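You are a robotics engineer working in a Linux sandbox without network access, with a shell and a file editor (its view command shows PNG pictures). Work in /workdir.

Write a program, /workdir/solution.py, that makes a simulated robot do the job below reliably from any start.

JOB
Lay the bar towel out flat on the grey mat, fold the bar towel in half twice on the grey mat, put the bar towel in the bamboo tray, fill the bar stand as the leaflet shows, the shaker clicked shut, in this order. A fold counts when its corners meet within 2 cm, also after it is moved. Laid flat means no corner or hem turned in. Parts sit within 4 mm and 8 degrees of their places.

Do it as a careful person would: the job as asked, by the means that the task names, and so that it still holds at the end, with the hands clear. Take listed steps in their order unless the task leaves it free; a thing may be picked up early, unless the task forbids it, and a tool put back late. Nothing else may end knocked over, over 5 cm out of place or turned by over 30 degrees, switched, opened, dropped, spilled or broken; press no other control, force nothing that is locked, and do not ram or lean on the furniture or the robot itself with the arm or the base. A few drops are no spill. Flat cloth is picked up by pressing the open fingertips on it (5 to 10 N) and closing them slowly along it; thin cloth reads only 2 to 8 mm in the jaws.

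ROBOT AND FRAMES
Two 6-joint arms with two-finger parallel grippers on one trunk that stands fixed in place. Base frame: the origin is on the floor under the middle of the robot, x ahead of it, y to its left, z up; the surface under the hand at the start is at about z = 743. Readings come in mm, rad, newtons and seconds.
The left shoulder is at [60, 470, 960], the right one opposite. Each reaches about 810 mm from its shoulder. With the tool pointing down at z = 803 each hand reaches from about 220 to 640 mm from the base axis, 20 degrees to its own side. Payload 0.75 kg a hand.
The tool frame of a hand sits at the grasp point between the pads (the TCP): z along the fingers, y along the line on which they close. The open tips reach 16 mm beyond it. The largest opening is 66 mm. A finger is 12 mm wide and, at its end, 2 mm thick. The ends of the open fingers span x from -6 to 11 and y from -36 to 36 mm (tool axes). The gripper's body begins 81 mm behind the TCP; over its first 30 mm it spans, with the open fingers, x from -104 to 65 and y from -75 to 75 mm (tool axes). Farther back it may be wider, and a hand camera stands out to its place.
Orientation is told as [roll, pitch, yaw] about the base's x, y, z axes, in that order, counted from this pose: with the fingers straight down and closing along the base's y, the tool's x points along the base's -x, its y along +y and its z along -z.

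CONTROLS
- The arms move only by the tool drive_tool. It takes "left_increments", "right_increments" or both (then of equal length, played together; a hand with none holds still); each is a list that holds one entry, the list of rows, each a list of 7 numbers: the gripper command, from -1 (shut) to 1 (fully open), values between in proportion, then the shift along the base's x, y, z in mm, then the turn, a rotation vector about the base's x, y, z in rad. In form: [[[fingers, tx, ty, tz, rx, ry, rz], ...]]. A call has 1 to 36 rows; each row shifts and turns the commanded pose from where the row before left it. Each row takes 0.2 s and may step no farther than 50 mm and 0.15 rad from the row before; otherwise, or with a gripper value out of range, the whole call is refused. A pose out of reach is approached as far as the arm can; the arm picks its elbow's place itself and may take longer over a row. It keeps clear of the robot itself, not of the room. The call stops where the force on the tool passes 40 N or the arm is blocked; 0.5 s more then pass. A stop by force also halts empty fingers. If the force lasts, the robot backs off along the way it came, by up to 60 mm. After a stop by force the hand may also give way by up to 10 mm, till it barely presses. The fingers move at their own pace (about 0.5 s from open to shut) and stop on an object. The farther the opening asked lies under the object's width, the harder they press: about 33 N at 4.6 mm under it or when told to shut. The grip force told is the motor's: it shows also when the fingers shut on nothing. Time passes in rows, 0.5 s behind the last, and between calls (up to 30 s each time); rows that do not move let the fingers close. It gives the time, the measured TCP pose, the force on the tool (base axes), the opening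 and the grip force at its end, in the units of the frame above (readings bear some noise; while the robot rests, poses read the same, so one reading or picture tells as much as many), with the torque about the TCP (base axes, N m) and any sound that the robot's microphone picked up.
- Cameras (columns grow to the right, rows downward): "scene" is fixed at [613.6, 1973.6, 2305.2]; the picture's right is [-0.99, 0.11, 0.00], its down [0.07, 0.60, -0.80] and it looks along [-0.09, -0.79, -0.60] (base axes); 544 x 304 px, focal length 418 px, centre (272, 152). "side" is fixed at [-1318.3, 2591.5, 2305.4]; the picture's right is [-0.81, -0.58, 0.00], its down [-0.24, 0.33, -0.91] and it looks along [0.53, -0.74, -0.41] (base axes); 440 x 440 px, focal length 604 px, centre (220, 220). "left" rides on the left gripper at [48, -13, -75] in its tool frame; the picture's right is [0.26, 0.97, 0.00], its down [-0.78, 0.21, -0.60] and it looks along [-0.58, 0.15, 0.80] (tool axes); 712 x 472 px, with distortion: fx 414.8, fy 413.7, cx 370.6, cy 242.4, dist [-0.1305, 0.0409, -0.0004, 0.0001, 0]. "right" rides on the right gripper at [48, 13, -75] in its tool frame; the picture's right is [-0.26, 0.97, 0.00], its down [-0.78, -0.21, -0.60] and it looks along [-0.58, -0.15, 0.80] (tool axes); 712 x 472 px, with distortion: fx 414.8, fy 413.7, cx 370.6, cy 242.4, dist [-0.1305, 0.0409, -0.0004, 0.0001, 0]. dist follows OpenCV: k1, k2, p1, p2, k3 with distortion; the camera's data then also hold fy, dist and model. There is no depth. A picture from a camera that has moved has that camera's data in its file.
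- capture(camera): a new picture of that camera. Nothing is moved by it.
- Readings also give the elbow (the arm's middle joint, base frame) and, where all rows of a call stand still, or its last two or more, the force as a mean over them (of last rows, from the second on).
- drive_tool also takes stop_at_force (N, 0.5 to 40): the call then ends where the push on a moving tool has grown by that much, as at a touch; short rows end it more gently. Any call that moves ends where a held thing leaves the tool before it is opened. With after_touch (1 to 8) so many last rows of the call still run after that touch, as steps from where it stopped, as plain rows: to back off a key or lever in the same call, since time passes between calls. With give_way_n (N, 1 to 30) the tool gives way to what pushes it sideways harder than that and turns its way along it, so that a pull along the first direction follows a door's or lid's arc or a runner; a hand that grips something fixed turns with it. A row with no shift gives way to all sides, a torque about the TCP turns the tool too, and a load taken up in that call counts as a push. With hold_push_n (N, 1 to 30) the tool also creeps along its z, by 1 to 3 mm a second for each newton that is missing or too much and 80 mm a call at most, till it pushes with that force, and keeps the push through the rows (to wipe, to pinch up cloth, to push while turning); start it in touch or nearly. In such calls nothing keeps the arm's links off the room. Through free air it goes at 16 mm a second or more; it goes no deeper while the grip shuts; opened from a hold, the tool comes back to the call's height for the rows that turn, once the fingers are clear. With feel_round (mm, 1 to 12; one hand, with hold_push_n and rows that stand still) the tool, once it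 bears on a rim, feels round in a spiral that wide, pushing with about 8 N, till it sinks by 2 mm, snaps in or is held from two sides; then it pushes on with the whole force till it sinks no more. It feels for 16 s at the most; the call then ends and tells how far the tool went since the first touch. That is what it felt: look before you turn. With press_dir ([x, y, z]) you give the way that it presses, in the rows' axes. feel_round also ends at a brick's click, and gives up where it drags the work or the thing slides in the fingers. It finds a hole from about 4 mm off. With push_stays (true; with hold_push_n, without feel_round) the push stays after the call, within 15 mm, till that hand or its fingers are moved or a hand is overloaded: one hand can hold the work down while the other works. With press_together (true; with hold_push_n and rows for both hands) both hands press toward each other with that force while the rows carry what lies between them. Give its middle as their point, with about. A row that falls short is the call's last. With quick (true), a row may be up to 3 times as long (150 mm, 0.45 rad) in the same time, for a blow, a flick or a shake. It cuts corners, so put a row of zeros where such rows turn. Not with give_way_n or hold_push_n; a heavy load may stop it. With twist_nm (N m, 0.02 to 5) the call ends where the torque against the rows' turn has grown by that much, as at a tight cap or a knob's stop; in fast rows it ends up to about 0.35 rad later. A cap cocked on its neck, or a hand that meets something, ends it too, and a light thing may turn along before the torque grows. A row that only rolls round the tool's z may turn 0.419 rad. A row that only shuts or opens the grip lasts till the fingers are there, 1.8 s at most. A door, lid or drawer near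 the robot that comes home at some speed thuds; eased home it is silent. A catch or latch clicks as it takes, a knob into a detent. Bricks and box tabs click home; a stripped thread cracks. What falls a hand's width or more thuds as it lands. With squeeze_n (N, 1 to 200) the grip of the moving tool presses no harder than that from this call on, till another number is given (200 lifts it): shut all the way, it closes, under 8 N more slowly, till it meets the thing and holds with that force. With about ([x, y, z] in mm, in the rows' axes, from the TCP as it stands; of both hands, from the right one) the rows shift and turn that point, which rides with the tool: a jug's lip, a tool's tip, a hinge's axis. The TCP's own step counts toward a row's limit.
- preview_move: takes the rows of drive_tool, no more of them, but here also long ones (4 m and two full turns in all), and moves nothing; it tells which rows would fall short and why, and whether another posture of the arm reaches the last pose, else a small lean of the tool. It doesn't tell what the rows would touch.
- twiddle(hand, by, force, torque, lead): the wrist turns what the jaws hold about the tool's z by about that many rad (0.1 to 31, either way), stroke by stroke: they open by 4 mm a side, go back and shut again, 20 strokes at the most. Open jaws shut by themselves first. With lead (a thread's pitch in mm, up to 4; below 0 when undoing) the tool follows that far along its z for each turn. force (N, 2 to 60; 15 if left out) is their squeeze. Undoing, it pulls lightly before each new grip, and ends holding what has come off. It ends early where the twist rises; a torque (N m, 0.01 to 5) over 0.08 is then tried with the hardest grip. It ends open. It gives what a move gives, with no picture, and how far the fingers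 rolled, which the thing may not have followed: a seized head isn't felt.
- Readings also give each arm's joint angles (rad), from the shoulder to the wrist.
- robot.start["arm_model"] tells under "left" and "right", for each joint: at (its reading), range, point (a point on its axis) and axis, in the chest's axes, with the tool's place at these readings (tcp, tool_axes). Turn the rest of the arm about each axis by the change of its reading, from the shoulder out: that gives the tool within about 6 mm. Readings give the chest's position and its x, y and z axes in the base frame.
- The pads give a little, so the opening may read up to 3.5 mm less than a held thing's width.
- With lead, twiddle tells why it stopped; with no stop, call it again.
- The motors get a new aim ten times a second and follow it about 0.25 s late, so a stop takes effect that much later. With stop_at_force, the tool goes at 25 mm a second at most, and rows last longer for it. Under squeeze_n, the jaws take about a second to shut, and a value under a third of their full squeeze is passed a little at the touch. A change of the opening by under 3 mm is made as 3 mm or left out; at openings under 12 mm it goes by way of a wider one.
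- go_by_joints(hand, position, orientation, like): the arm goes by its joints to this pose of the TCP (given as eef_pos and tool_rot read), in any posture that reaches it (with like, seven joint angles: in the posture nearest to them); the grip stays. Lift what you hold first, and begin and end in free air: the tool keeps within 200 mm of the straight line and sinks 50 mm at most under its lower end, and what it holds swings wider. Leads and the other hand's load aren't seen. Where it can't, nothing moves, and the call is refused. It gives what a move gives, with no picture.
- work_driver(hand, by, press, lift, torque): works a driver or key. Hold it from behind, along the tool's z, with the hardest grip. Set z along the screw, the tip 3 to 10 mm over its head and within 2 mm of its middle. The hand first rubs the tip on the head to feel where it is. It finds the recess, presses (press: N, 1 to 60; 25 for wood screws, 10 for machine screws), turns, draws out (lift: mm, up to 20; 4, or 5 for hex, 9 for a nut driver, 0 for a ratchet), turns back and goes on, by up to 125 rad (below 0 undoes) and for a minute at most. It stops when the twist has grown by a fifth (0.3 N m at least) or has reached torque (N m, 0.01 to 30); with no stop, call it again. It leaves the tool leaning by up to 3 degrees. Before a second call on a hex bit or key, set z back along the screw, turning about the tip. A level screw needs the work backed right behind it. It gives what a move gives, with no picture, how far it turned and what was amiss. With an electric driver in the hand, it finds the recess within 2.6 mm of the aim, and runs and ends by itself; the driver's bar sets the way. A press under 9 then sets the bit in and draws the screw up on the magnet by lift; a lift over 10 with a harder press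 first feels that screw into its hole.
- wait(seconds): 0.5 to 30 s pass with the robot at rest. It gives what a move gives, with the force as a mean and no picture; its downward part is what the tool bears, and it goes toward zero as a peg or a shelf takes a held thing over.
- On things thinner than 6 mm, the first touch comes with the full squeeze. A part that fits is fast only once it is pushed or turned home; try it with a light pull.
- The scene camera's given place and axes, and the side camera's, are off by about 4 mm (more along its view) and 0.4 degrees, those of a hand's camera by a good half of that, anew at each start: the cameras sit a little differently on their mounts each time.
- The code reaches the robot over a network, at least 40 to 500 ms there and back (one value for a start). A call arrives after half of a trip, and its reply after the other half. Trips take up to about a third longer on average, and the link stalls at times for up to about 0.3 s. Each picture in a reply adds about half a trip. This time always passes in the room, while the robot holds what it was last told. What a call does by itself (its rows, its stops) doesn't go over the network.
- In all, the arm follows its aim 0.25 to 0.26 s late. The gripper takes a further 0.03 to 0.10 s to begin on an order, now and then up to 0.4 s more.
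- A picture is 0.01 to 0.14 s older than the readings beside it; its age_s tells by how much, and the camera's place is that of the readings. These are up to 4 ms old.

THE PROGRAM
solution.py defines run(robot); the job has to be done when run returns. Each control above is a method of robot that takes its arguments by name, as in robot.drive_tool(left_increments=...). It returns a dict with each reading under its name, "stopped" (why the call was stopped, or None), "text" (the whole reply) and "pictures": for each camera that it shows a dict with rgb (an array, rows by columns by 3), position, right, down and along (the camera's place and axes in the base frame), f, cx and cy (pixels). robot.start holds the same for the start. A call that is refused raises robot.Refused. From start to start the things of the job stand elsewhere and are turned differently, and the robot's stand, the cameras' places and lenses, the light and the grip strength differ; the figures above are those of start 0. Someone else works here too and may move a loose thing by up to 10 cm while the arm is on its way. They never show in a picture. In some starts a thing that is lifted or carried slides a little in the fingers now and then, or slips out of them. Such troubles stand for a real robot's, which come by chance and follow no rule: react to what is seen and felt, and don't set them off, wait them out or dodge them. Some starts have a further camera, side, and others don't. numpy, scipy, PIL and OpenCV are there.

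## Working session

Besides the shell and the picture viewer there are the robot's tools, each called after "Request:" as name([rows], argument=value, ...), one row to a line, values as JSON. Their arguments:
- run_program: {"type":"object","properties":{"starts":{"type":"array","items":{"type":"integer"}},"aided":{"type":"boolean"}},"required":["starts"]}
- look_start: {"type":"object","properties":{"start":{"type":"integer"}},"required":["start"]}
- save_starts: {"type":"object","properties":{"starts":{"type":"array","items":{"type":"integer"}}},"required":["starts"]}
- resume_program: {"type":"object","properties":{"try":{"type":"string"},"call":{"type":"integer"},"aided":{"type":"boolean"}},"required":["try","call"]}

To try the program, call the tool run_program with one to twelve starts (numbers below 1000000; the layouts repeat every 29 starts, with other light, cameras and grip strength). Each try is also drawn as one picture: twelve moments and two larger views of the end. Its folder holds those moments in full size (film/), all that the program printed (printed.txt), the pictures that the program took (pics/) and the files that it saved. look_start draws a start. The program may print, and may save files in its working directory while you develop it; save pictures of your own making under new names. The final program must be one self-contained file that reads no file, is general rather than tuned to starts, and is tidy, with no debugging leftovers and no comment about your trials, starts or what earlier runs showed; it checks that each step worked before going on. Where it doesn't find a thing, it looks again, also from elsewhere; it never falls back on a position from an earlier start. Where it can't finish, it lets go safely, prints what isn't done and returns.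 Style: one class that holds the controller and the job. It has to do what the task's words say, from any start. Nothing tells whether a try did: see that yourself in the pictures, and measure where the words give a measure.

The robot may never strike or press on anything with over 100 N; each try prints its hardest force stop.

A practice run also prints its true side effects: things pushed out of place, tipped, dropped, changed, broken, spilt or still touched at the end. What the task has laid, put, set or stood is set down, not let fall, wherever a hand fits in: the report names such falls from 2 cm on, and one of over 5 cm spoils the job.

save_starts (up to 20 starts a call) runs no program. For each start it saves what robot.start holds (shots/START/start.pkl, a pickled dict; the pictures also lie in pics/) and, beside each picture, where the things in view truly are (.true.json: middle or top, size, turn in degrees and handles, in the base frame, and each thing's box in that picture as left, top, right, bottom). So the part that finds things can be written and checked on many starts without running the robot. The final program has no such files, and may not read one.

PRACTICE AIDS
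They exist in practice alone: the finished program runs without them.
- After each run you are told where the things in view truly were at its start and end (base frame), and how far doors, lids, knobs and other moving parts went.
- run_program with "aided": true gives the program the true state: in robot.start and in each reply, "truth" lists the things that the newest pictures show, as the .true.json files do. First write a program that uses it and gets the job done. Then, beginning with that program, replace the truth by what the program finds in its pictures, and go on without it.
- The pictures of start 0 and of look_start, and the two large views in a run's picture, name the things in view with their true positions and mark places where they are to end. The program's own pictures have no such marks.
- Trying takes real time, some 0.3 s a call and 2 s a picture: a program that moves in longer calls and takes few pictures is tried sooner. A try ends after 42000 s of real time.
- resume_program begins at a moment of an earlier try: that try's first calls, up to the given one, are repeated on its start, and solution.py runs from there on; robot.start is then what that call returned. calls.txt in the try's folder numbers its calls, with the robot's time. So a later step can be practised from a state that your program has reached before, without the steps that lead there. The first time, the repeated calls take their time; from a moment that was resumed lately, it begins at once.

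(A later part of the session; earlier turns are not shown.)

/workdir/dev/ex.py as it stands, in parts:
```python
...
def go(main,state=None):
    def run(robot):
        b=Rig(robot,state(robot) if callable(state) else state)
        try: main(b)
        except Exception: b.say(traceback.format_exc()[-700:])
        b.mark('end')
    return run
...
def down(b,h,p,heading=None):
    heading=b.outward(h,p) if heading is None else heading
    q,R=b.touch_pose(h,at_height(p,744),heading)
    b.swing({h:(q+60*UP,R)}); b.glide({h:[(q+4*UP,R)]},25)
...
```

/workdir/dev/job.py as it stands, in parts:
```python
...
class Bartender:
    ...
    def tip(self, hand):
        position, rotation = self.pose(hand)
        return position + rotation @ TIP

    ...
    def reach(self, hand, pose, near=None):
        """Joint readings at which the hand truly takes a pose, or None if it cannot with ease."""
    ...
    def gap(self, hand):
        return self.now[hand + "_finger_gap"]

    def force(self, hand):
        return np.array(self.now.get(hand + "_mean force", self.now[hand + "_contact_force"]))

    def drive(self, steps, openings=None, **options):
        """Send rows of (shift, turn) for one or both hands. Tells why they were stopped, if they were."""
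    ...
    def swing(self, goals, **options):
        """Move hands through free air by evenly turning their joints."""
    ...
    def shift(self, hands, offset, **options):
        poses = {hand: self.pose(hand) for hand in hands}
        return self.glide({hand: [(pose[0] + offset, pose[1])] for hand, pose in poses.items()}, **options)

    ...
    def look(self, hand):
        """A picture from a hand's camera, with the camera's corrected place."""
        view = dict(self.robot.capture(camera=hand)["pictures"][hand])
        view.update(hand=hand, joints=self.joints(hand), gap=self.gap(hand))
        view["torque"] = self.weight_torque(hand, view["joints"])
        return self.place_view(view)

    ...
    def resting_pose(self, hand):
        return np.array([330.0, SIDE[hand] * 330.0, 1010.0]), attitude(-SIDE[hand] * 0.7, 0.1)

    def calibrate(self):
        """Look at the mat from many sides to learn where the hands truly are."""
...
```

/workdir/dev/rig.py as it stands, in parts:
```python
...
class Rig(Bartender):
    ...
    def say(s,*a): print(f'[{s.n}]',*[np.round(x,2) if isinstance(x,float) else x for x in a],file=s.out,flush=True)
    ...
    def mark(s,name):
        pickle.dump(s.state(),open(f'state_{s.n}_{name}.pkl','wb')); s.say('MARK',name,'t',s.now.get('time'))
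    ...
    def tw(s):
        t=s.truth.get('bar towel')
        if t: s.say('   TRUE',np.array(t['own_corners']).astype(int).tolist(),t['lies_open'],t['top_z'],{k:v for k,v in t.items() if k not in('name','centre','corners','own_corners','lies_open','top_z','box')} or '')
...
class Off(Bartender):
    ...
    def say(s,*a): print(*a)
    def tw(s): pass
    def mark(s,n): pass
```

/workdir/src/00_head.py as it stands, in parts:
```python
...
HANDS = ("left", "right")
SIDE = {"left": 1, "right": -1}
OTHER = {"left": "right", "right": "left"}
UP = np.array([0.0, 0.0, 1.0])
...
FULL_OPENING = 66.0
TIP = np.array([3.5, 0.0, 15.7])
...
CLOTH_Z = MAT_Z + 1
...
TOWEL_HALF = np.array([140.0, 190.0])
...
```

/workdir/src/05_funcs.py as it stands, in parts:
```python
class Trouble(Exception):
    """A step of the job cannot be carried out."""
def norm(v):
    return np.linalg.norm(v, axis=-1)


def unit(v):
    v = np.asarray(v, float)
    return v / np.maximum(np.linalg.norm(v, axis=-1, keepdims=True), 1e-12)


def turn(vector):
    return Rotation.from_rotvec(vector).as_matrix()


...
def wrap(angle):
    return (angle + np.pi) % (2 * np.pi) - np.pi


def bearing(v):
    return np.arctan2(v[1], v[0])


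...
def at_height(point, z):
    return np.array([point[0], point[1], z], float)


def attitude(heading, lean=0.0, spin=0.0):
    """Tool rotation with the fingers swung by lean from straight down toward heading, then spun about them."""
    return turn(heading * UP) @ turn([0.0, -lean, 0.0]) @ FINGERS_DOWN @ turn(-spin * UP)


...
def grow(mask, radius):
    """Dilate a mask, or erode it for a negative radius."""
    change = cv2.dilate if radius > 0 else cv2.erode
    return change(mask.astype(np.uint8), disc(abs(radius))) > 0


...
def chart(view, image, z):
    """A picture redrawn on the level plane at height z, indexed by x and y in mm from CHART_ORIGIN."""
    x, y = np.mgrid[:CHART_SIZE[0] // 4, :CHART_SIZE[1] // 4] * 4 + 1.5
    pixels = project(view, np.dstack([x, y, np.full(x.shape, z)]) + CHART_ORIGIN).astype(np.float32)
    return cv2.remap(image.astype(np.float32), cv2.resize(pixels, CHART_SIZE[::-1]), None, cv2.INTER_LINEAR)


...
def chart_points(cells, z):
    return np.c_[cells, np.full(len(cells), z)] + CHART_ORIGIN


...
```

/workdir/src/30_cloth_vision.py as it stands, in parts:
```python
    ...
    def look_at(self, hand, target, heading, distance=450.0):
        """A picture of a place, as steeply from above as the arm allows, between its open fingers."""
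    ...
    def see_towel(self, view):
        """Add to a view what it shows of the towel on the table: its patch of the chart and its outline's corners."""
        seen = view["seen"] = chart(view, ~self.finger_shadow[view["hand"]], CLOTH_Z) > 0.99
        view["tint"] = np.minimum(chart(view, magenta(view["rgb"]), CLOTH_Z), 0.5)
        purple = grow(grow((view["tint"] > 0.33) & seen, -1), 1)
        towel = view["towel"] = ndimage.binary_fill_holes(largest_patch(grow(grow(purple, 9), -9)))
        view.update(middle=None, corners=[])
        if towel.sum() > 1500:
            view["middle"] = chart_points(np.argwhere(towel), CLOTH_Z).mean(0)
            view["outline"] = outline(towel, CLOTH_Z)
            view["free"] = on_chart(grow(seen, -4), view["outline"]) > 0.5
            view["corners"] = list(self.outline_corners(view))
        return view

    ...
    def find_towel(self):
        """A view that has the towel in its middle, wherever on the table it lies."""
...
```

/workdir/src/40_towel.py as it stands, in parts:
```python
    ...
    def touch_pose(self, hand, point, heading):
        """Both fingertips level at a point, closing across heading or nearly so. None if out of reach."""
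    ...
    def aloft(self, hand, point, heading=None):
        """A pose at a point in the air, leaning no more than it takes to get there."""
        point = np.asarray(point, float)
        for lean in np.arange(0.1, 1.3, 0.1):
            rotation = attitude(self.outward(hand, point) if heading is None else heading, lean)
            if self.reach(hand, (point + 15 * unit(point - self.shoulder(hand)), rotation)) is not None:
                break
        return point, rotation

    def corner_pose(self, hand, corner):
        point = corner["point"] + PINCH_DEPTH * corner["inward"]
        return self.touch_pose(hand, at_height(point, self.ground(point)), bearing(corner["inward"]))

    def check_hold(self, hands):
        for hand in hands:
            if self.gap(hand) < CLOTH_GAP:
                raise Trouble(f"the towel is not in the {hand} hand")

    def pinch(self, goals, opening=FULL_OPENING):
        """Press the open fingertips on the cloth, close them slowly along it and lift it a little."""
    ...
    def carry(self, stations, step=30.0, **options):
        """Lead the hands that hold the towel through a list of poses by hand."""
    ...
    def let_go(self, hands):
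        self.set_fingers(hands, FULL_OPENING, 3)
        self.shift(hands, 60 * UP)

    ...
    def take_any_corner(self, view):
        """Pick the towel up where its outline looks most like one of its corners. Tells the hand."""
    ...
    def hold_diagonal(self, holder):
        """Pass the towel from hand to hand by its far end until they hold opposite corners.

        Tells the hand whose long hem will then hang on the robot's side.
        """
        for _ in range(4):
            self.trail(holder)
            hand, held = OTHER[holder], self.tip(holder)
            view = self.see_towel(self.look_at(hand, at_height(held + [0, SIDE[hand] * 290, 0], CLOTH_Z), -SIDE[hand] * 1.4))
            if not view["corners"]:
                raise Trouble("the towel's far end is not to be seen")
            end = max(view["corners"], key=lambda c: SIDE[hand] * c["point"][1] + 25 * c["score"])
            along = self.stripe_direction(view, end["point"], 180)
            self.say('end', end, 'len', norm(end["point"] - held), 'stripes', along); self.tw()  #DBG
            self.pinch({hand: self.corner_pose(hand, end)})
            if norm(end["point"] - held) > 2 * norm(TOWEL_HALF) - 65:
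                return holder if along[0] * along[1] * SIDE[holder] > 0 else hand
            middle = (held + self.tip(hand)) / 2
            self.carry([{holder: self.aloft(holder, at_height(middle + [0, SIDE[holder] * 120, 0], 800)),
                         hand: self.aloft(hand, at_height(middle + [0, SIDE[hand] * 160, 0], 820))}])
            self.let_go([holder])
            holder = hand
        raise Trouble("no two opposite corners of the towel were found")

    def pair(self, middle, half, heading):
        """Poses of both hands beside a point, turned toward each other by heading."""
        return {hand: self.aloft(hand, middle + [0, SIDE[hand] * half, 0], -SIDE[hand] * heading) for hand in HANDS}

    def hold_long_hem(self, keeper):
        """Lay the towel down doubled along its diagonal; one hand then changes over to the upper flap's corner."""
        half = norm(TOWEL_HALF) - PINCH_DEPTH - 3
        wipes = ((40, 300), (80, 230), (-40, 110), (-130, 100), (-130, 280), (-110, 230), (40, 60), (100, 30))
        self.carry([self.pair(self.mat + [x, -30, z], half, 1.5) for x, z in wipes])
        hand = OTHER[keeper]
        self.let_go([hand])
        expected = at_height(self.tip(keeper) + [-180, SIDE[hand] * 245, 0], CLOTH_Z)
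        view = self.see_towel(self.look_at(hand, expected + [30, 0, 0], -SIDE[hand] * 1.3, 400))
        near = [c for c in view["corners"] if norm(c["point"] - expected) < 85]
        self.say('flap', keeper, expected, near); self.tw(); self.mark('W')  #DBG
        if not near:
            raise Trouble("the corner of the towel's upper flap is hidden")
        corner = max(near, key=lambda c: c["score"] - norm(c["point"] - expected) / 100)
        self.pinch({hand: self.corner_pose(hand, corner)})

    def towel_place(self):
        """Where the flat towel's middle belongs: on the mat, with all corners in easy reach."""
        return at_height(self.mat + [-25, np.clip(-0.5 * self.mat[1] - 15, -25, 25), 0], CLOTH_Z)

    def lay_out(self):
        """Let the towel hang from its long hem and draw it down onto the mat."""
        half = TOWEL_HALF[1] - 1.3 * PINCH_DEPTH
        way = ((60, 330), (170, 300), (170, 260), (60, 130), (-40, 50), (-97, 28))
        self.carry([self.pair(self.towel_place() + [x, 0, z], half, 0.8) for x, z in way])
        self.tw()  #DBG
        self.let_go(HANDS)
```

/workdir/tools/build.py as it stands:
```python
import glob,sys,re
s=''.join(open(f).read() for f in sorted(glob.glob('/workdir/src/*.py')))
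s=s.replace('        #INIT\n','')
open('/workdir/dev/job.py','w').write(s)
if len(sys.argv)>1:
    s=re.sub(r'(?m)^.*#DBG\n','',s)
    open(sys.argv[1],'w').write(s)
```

View /workdir/view/a.jpg

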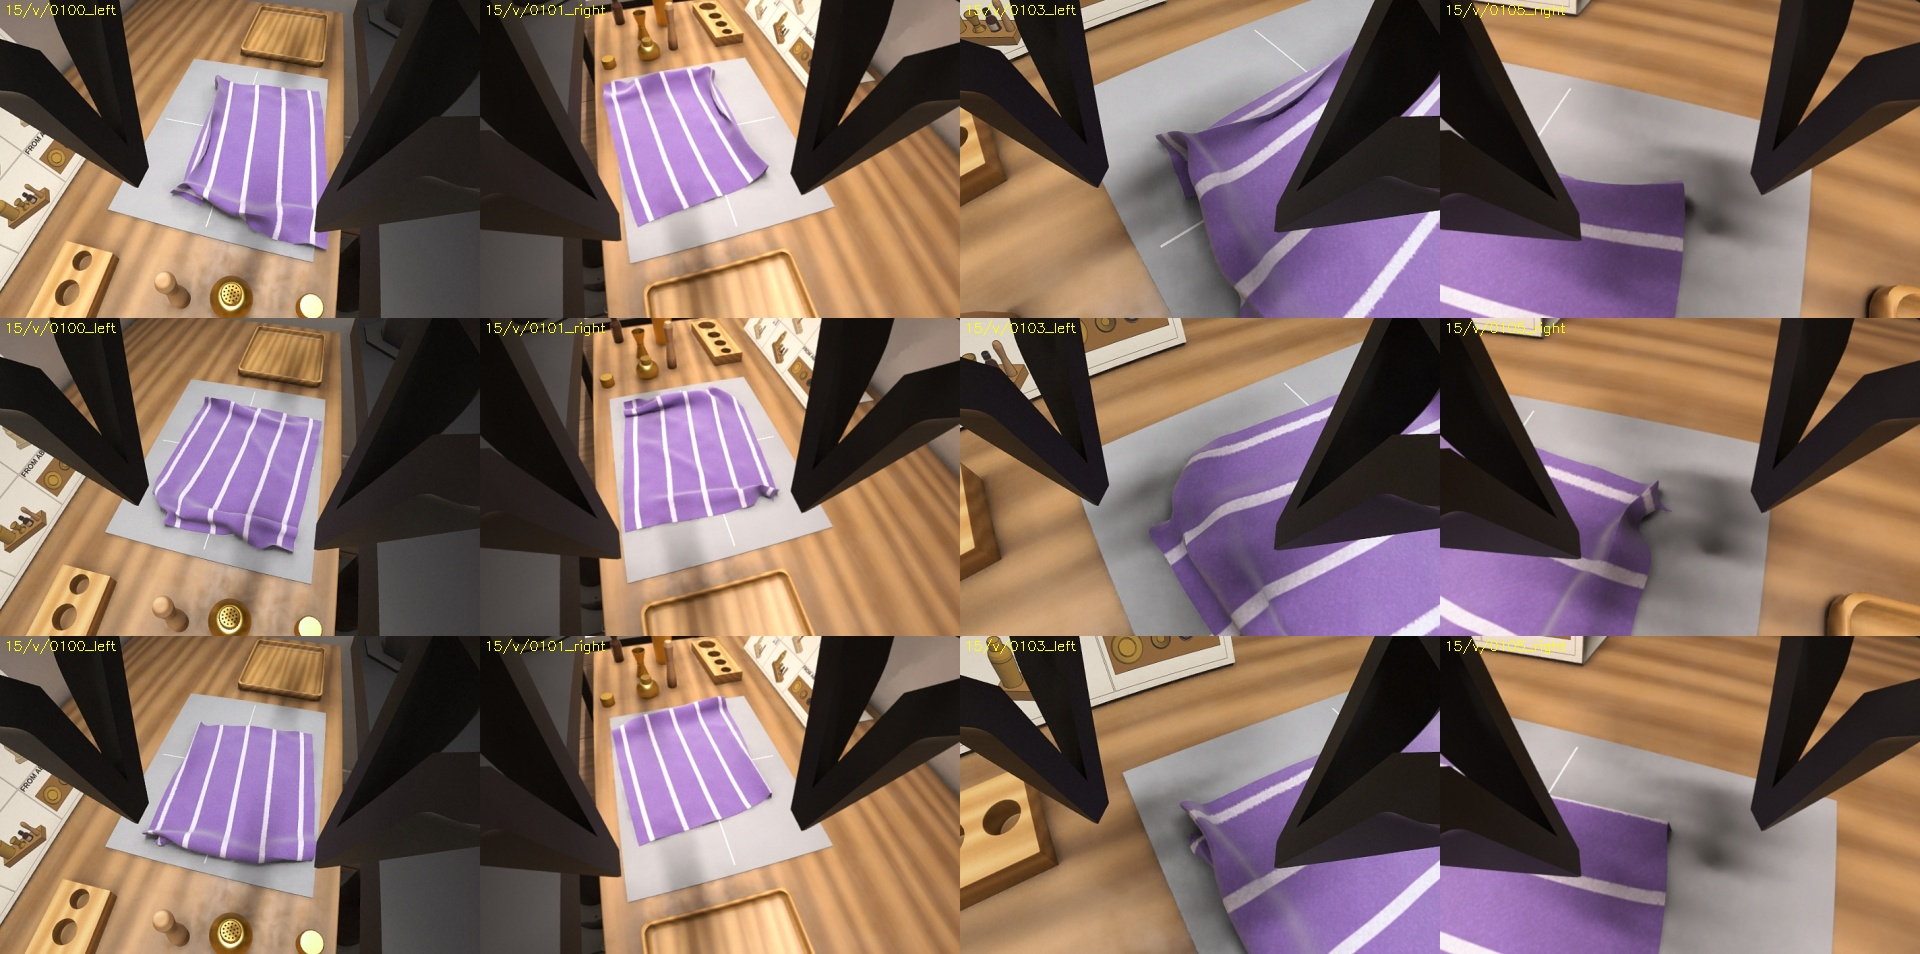

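```bash
cd /workdir
python3 - <<'E'
s=open('src/30_cloth_vision.py').read()
s=s.replace('''        purple = grow(grow((view["tint"] > 0.33) & seen, -1), 1)
''','''        least = np.interp(chart(view, view["rgb"][..., 1], CLOTH_Z), [140, 210], [0.33, 0.2])
        purple = grow(grow((view["tint"] > least) & seen, -1), 1)
''')
s+='''
    def survey_mat(self):
        """Look at the mat from both sides. Tells the views and the points that the towel covers in both."""
        goals = {}
        for hand in HANDS:
            for back in range(0, 160, 8):
                goals[hand] = self.mat + [-75, SIDE[hand] * (320 + back), 370 - back / 3], attitude(-SIDE[hand] * np.pi / 2)
                if self.reach(hand, goals[hand]) is not None:
                    break
        self.opening = dict.fromkeys(HANDS, FULL_OPENING)
        self.swing(goals)
        views = {hand: self.see_towel(self.look(hand)) for hand in HANDS}
        left, right = views.values()
        covered = (left["towel"] | ~left["seen"]) & (right["towel"] | ~right["seen"]) & (left["towel"] | right["towel"])
        self.tw()  #DBG
        if covered.sum() < 3000:
            raise Trouble("the towel is not on the mat")
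        return views, chart_points(np.argwhere(covered), CLOTH_Z)
'''
open('src/30_cloth_vision.py','w').write(s)

s=open('src/05_funcs.py').read()
s+='''

def rectangle(points):
    """Middle, axes (nearest to the base's) and size of a patch that is about rectangular."""
    angle = np.radians(cv2.minAreaRect(points[:, :2].astype(np.float32))[2])
    axes = turn(wrap(4 * angle) / 4 * UP)
    low, high = np.percentile(points @ axes, [2, 98], axis=0)
    return axes @ (low + high) / 2, axes, (high - low)[:2] / 0.96
'''
open('src/05_funcs.py','w').write(s)

s=open('src/40_towel.py').read()
s=s[:s.index('    def pair(self')]
s=s.replace("2 * norm(TOWEL_HALF) - 65","1.5 * norm(TOWEL_HALF)")
s+='''    def pair(self, middle, half, heading):
        """Poses with the fingertips on either side of a point, turned toward each other by heading."""
        poses = {hand: self.aloft(hand, middle + [0, SIDE[hand] * half, TIP[2]], -SIDE[hand] * heading) for hand in HANDS}
        return {hand: (position - TIP[2] * UP - rotation @ TIP, rotation) for hand, (position, rotation) in poses.items()}

    def tauten(self):
        """Pull gently until the cloth between the hands is straight. Tells half of their distance."""
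        for hand in HANDS * 2:
            before = self.tip(hand)
            self.drive({hand: np.zeros((6, 6))}, hold_push_n=1.5, press_dir=[0, SIDE[hand], 0])
            self.say('taut', hand, self.tip(hand) - before, self.force('left'), self.force('right'), norm(self.tip("left") - self.tip("right")), self.gap('left'), self.gap('right'))  #DBG
            self.check_hold(HANDS)
            if norm(self.tip(hand) - before) < 12:
                break
        return norm(self.tip("left") - self.tip("right")) / 2

    def hold_long_hem(self, keeper):
        """Lay the towel down doubled along its diagonal; one hand then changes over to the upper flap's corner."""
        self.carry([self.pair(self.mat + [20, -40, 310], 175, 1.5)])
        half = self.tauten() - 2
        wipes = ((80, 240), (-40, 120), (-130, 110), (-130, 290), (-120, 240), (40, 60), (110, 16))
        self.carry([self.pair(self.mat + [x, -40, z], half, 1.5) for x, z in wipes])
        hand = OTHER[keeper]
        self.let_go([hand])
        expected = at_height(self.tip(keeper) + [-200, SIDE[hand] * 270, 0], CLOTH_Z)
        view = self.see_towel(self.look_at(hand, expected + [50, 0, 0], -SIDE[hand] * 1.3, 400))
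        near = [c for c in view["corners"] if norm(c["point"] - expected) < 85]
        self.say('flap', keeper, expected, near); self.tw(); self.mark('W')  #DBG
        if not near:
            raise Trouble("the corner of the towel's upper flap is hidden")
        corner = max(near, key=lambda c: c["score"] - norm(c["point"] - expected) / 100)
        self.pinch({hand: self.corner_pose(hand, corner)})

    def towel_place(self):
        """Where the flat towel's middle belongs: on the mat, a little toward the robot and away from the bar."""
        return at_height(self.mat + [-8, -6, 0], CLOTH_Z)

    def lay_out(self, way, heading):
        """Let the towel hang from a long hem and draw it onto the mat, away from the robot (way 1) or toward it (-1)."""
        place = self.towel_place()
        self.carry([self.pair(place + [-way * 120, 0, 330], TOWEL_HALF[1] - 50, heading)])
        half = self.tauten() - 1
        stations = ((-165, 300), (-165, 260), (-50, 125), (45, 45), (TOWEL_HALF[0] - 59, 10))
        self.carry([self.pair(place + [way * x, 0, z], half, heading) for x, z in stations])

    def lay_again(self, views, axes):
        """Take the better long hem by two pleats that open without a trace, and lay the towel anew."""
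        def corner(hand, way):
            out = axes @ [way, SIDE[hand], 0]
            return max(views[hand]["corners"], key=lambda c: c["point"] @ out + 15 * c["score"])

        way = max((1, -1), key=lambda way: sum(corner(hand, way)["score"] for hand in HANDS))
        goals = {}
        for hand in HANDS:
            found = corner(hand, way)
            self.say('again', hand, way, found)  #DBG
            skew = bearing(axes[:, 0])
            if found["score"] > 0.3:
                skew = wrap(bearing(found["inward"]) - bearing([-way, -SIDE[hand]]))
            point = found["point"] - turn(skew * UP) @ [way * 34, SIDE[hand] * 13, 0]
            goals[hand] = self.touch_pose(hand, point, skew - SIDE[hand] * np.pi / 2)
        self.pinch(goals, PLEAT)
        self.lay_out(way, np.pi / 2)
        ramp = np.r_[[0] * 5, np.linspace(0, PLEAT, 7)[1:], PLEAT]
        rows = np.outer(np.diff(ramp, prepend=0), [way / 2, 0, 0, 0, 0, 0])
        self.drive(dict.fromkeys(HANDS, rows), dict.fromkeys(HANDS, ramp), hold_push_n=4, press_dir=[0, 0, -1])
        self.shift(HANDS, 60 * UP)

    # ------------------------------------------------------------------ folding

    def fold_lengthwise(self, middle, axes):
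        """Lift the flat towel by both ends of its middle line, so that its halves fall together, and lay it down."""
        half = TOWEL_HALF[1] - 16
        self.pinch({hand: self.touch_pose(hand, middle + SIDE[hand] * half * axes[:, 1], bearing(-SIDE[hand] * axes[:, 1]))
                    for hand in HANDS}, PLEAT)
        place = self.towel_place()
        self.carry([self.pair(place + [20, 0, 170], half - 3, np.pi / 2)])
        half = self.tauten()
        self.carry([self.pair(place + [x, 0, z], half, np.pi / 2) for x, z in ((50, 130), (-20, 60), (-80, 20), (-110, 6))], 20)
        self.let_go(HANDS)

    def drape(self, start, end, length, heading):
        """Lift the towel by its fold with the right hand, and lay it down from start to end."""
        held = self.tip("right")
        way = unit(end - start)
        points = (at_height(held, CLOTH_Z + length + 40), start + (length + 40) * UP, start + (length - 15) * UP,
                  (start + end) / 2 + 0.33 * length * UP, end - 25 * way + 18 * UP, end + 8 * UP)
        self.carry([{"right": self.aloft("right", point + TIP[2] * UP, heading)} for point in points], 20)
        self.let_go(["right"])

    def fold_across(self, middle, axes):
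        self.swing({"left": self.resting_pose("left")})
        self.pinch({"right": self.touch_pose("right", middle + UP, bearing(axes[:, 0]))}, FULL_OPENING)
        place = at_height(self.mat + [-70, 0, 0], CLOTH_Z)
        self.drape(place + [0, 35, 0], place + [0, -160, 0], TOWEL_HALF[1], 0.0)
'''
s=s.replace("for lean in np.arange(0.1, 1.3, 0.1):","for lean in np.arange(0.0, 1.3, 0.05):")
open('src/40_towel.py','w').write(s)
open('src/00_head.py','a').write('PLEAT = 52.0\n')
E
python3 tools/build.py
cat > solution.py <<'E'
import sys; sys.path.insert(0,'/workdir/dev')
from ex import *
def main(b):
    b.calibrate()
    b.swing({h:b.resting_pose(h) for h in HANDS}); b.mark('cal')
    b.hold_long_hem(b.hold_diagonal(b.take_any_corner(b.find_towel())))
    b.lay_out(-1,0.8); b.let_go(HANDS)
    def sv(n):
        views,pts=b.survey_mat(); m,a,s=rectangle(pts); b.say('RECT',m-b.mat,bearing(a[:,0]),s,len(pts)/280/380); b.mark(n); return views,m,a
    views,m,a=sv('laid')
    for k in range(2):
        b.lay_again(views,a); views,m,a=sv('flat')
        if b.truth['bar towel']['lies_open']>0.96: break
    b.fold_lengthwise(m,a); views,m,a=sv('f1')
    b.fold_across(m,a); views,m,a=sv('f2')
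run=go(main)
E
```

```text
(no output)
```

Request:
run_program(starts=[0,2,4,7,9,15], aided=true)

```text
start 0: the program ran to its end; ended at 230 s after 105 calls; force stops 0; side effects: bar towel is still touched; picture: runs/018_start0/film.png
truly, at the start (base frame, mm): bar towel middle [674.0, -397.0, 763.0], its own corners [[721.0, -451.0, 752.0], [776.0, -385.0, 743.0], [745.0, -347.0, 758.0], [612.0, -490.0, 741.0]], 19% lying open; grey mat top [456.0, -30.0, 743.0], turned -90.0 degrees; towel tray top [392.0, -413.0, 746.0], turned -86.0 degrees; bamboo bar stand middle [597.0, 416.0, 755.0], turned 65.0 degrees; gold shaker tin middle [389.0, 514.0, 790.0], turned -4.0 degrees; gold jigger middle [357.0, 265.0, 777.0], turned -46.0 degrees; small bitters bottle middle [382.0, 429.0, 785.0], turned 95.0 degrees; wooden muddler middle [327.0, 443.0, 802.0], turned -121.0 degrees; gold strainer dome middle [447.0, 260.0, 764.0], turned -162.0 degrees; gold shaker cap middle [418.0, 361.0, 751.0], turned 12.0 degrees
truly, at the end (base frame, mm): bar towel middle [451.0, -24.0, 748.0], its own corners [[311.0, 133.0, 762.0], [544.0, 151.0, 744.0], [573.0, -193.0, 744.0], [359.0, -222.0, 744.0]], 83% lying open; grey mat top [456.0, -30.0, 743.0], turned -90.0 degrees; towel tray top [392.0, -413.0, 746.0], turned -86.0 degrees; bamboo bar stand middle [597.0, 416.0, 755.0], turned 65.0 degrees; gold shaker tin middle [389.0, 514.0, 790.0], turned -4.0 degrees; gold jigger middle [357.0, 265.0, 777.0], turned -46.0 degrees; small bitters bottle middle [382.0, 429.0, 785.0], turned 95.0 degrees; wooden muddler middle [327.0, 443.0, 802.0], turned -121.0 degrees; gold strainer dome middle [447.0, 260.0, 764.0], turned -162.0 degrees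; gold shaker cap middle [418.0, 361.0, 751.0], turned 12.0 degrees; leaflet middle [828.0, 170.0, 873.0], turned -88.0 degrees; bamboo tray middle [392.0, -413.0, 751.0], turned -86.0 degrees

start 2: the program ran to its end; ended at 232 s after 117 calls; force stops 0; side effects: bar towel is still touched; picture: runs/018_start2/film.png
truly, at the start (base frame, mm): bar towel middle [650.0, -303.0, 761.0], its own corners [[672.0, -366.0, 741.0], [760.0, -320.0, 753.0], [725.0, -247.0, 741.0], [558.0, -358.0, 741.0]], 18% lying open; grey mat top [456.0, 20.0, 743.0], turned -90.0 degrees; towel tray top [409.0, -406.0, 746.0], turned -90.0 degrees; bamboo bar stand middle [585.0, 359.0, 755.0], turned -103.0 degrees; gold shaker tin middle [473.0, 456.0, 790.0], turned 80.0 degrees; gold jigger middle [283.0, 460.0, 777.0], turned -109.0 degrees; small bitters bottle middle [424.0, 367.0, 785.0], turned -136.0 degrees; wooden muddler middle [399.0, 477.0, 802.0], turned -111.0 degrees; gold strainer dome middle [332.0, 303.0, 764.0], turned 111.0 degrees; gold shaker cap middle [343.0, 389.0, 751.0], turned 114.0 degrees; bamboo tray middle [409.0, -406.0, 751.0], turned -90.0 degrees
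truly, at the end (base frame, mm): bar towel middle [441.0, 20.0, 752.0], its own corners [[339.0, 200.0, 747.0], [527.0, 134.0, 745.0], [539.0, -157.0, 744.0], [344.0, -160.0, 744.0]], 65% lying open; grey mat top [456.0, 20.0, 743.0], turned -90.0 degrees; towel tray top [409.0, -406.0, 746.0], turned -90.0 degrees; bamboo bar stand middle [585.0, 359.0, 755.0], turned -103.0 degrees; gold shaker tin middle [473.0, 456.0, 790.0], turned 80.0 degrees; gold jigger middle [283.0, 460.0, 777.0], turned -109.0 degrees; small bitters bottle middle [424.0, 367.0, 785.0], turned -136.0 degrees; wooden muddler middle [399.0, 477.0, 802.0], turned -111.0 degrees; gold strainer dome middle [332.0, 303.0, 764.0], turned 111.0 degrees; gold shaker cap middle [343.0, 389.0, 751.0], turned 114.0 degrees; leaflet middle [823.0, 221.0, 873.0], turned -87.0 degrees; bamboo tray middle [409.0, -406.0, 751.0], turned -90.0 degrees

start 4: the program ran to its end; ended at 234 s after 126 calls; force stops 0; side effects: none; picture: runs/018_start4/film.png
truly, at the start (base frame, mm): bar towel middle [574.0, -377.0, 762.0], its own corners [[602.0, -438.0, 741.0], [679.0, -386.0, 752.0], [619.0, -339.0, 783.0], [503.0, -465.0, 741.0]], 20% lying open; grey mat top [406.0, 20.0, 743.0], turned -90.0 degrees; towel tray top [351.0, -410.0, 746.0], turned -87.0 degrees; bamboo bar stand middle [532.0, 439.0, 755.0], turned -79.0 degrees; gold shaker tin middle [321.0, 516.0, 790.0], turned 97.0 degrees; gold jigger middle [304.0, 293.0, 777.0], turned -1.0 degrees; small bitters bottle middle [261.0, 349.0, 785.0], turned -117.0 degrees; wooden muddler middle [323.0, 364.0, 802.0], turned -93.0 degrees; gold strainer dome middle [423.0, 384.0, 764.0], turned 87.0 degrees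; gold shaker cap middle [534.0, 273.0, 751.0], turned 31.0 degrees; bamboo tray middle [351.0, -410.0, 751.0], turned -87.0 degrees
truly, at the end (base frame, mm): bar towel middle [411.0, 14.0, 750.0], its own corners [[286.0, 174.0, 746.0], [502.0, 174.0, 744.0], [530.0, -153.0, 747.0], [317.0, -143.0, 744.0]], 73% lying open; grey mat top [406.0, 20.0, 743.0], turned -90.0 degrees; towel tray top [351.0, -410.0, 746.0], turned -87.0 degrees; bamboo bar stand middle [532.0, 439.0, 755.0], turned -79.0 degrees; gold shaker tin middle [321.0, 516.0, 790.0], turned 97.0 degrees; gold jigger middle [304.0, 293.0, 777.0], turned -1.0 degrees; small bitters bottle middle [261.0, 349.0, 785.0], turned -117.0 degrees; wooden muddler middle [323.0, 364.0, 802.0], turned -93.0 degrees; gold strainer dome middle [423.0, 384.0, 764.0], turned 87.0 degrees; gold shaker cap middle [534.0, 273.0, 751.0], turned 31.0 degrees; bamboo tray middle [351.0, -410.0, 751.0], turned -87.0 degrees; leaflet middle [745.0, 244.0, 873.0], turned -83.0 degrees

start 7: the program ran to its end; ended at 157 s after 101 calls; force stops 0; side effects: none; picture: runs/018_start7/film.png
truly, at the start (base frame, mm): bar towel middle [628.0, -363.0, 759.0], its own corners [[649.0, -423.0, 741.0], [735.0, -376.0, 762.0], [731.0, -336.0, 753.0], [536.0, -448.0, 741.0]], 22% lying open; grey mat top [406.0, -30.0, 743.0], turned -90.0 degrees; towel tray top [331.0, -431.0, 746.0], turned -87.0 degrees; bamboo bar stand middle [560.0, 375.0, 755.0], turned -62.0 degrees; gold shaker tin middle [309.0, 459.0, 790.0], turned 8.0 degrees; gold jigger middle [305.0, 235.0, 777.0], turned 109.0 degrees; small bitters bottle middle [520.0, 221.0, 785.0], turned 57.0 degrees; wooden muddler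 middle [285.0, 357.0, 802.0], turned -82.0 degrees; gold strainer dome middle [362.0, 344.0, 764.0], turned -34.0 degrees; gold shaker cap middle [275.0, 307.0, 751.0], turned -90.0 degrees; bamboo tray middle [331.0, -431.0, 751.0], turned -87.0 degrees
truly, at the end (base frame, mm): bar towel middle [427.0, -32.0, 749.0], its own corners [[312.0, 154.0, 745.0], [489.0, 129.0, 744.0], [533.0, -185.0, 744.0], [291.0, -172.0, 762.0]], 75% lying open; grey mat top [406.0, -30.0, 743.0], turned -90.0 degrees; towel tray top [331.0, -431.0, 746.0], turned -87.0 degrees; bamboo bar stand middle [560.0, 375.0, 755.0], turned -62.0 degrees; gold shaker tin middle [309.0, 459.0, 790.0], turned 8.0 degrees; gold jigger middle [305.0, 235.0, 777.0], turned 109.0 degrees; small bitters bottle middle [520.0, 221.0, 785.0], turned 57.0 degrees; wooden muddler middle [285.0, 357.0, 802.0], turned -82.0 degrees; gold strainer dome middle [362.0, 344.0, 764.0], turned -34.0 degrees; gold shaker cap middle [275.0, 307.0, 751.0], turned -90.0 degrees; bamboo tray middle [331.0, -431.0, 751.0], turned -87.0 degrees; leaflet middle [772.0, 304.0, 873.0], turned -93.0 degrees

start 9: the program ran to its end; ended at 188 s after 101 calls; force stops 0; side effects: bar towel is still touched; picture: runs/018_start9/film.png
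truly, at the start (base frame, mm): bar towel middle [655.0, -443.0, 762.0], its own corners [[687.0, -516.0, 741.0], [755.0, -463.0, 749.0], [722.0, -380.0, 741.0], [576.0, -517.0, 741.0]], 20% lying open; grey mat top [456.0, -30.0, 743.0], turned -90.0 degrees; towel tray top [390.0, -433.0, 746.0], turned -93.0 degrees; bamboo bar stand middle [623.0, 327.0, 755.0], turned -71.0 degrees; gold shaker tin middle [477.0, 483.0, 790.0], turned 171.0 degrees; gold jigger middle [407.0, 300.0, 777.0], turned -139.0 degrees; small bitters bottle middle [298.0, 330.0, 785.0], turned -141.0 degrees; wooden muddler middle [306.0, 410.0, 802.0], turned -61.0 degrees; gold strainer dome middle [427.0, 388.0, 764.0], turned 90.0 degrees; gold shaker cap middle [484.0, 257.0, 751.0], turned 93.0 degrees; bamboo tray middle [390.0, -433.0, 751.0], turned -93.0 degrees
truly, at the end (base frame, mm): bar towel middle [463.0, -26.0, 754.0], its own corners [[324.0, 115.0, 750.0], [577.0, 149.0, 749.0], [532.0, -202.0, 744.0], [351.0, -180.0, 767.0]], 66% lying open; grey mat top [456.0, -30.0, 743.0], turned -90.0 degrees; towel tray top [390.0, -433.0, 746.0], turned -93.0 degrees; bamboo bar stand middle [623.0, 327.0, 755.0], turned -71.0 degrees; gold shaker tin middle [477.0, 483.0, 790.0], turned 171.0 degrees; gold jigger middle [407.0, 300.0, 777.0], turned -139.0 degrees; small bitters bottle middle [298.0, 330.0, 785.0], turned -141.0 degrees; wooden muddler middle [306.0, 410.0, 802.0], turned -61.0 degrees; gold strainer dome middle [427.0, 388.0, 764.0], turned 90.0 degrees; gold shaker cap middle [484.0, 257.0, 751.0], turned 93.0 degrees; bamboo tray middle [390.0, -433.0, 751.0], turned -93.0 degrees

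start 15: the program ran to its end; ended at 184 s after 100 calls; force stops 0; side effects: none; picture: runs/018_start15/film.png
truly, at the start (base frame, mm): bar towel middle [577.0, -488.0, 761.0], its own corners [[611.0, -560.0, 741.0], [681.0, -503.0, 741.0], [658.0, -450.0, 742.0], [511.0, -578.0, 741.0]], 20% lying open; grey mat top [406.0, -80.0, 743.0], turned -90.0 degrees; towel tray top [356.0, -472.0, 746.0], turned -91.0 degrees; bamboo bar stand middle [551.0, 321.0, 755.0], turned -87.0 degrees; gold shaker tin middle [409.0, 382.0, 790.0], turned -158.0 degrees; gold jigger middle [336.0, 318.0, 777.0], turned 172.0 degrees; small bitters bottle middle [276.0, 428.0, 785.0], turned -103.0 degrees; wooden muddler middle [407.0, 236.0, 802.0], turned -87.0 degrees; gold strainer dome middle [340.0, 218.0, 764.0], turned 91.0 degrees; bamboo tray middle [356.0, -472.0, 751.0], turned -91.0 degrees
truly, at the end (base frame, mm): bar towel middle [417.0, -81.0, 749.0], its own corners [[279.0, 74.0, 756.0], [528.0, 95.0, 744.0], [527.0, -254.0, 748.0], [297.0, -241.0, 745.0]], 78% lying open; grey mat top [406.0, -80.0, 743.0], turned -90.0 degrees; towel tray top [356.0, -472.0, 746.0], turned -91.0 degrees; bamboo bar stand middle [551.0, 321.0, 755.0], turned -87.0 degrees; gold shaker tin middle [409.0, 382.0, 790.0], turned -158.0 degrees; gold jigger middle [336.0, 318.0, 777.0], turned 172.0 degrees; small bitters bottle middle [276.0, 428.0, 785.0], turned -103.0 degrees; wooden muddler middle [407.0, 236.0, 802.0], turned -87.0 degrees; gold strainer dome middle [340.0, 218.0, 764.0], turned 91.0 degrees; gold shaker cap middle [236.0, 205.0, 751.0], turned -177.0 degrees; bamboo tray middle [356.0, -472.0, 751.0], turned -91.0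 degrees
```

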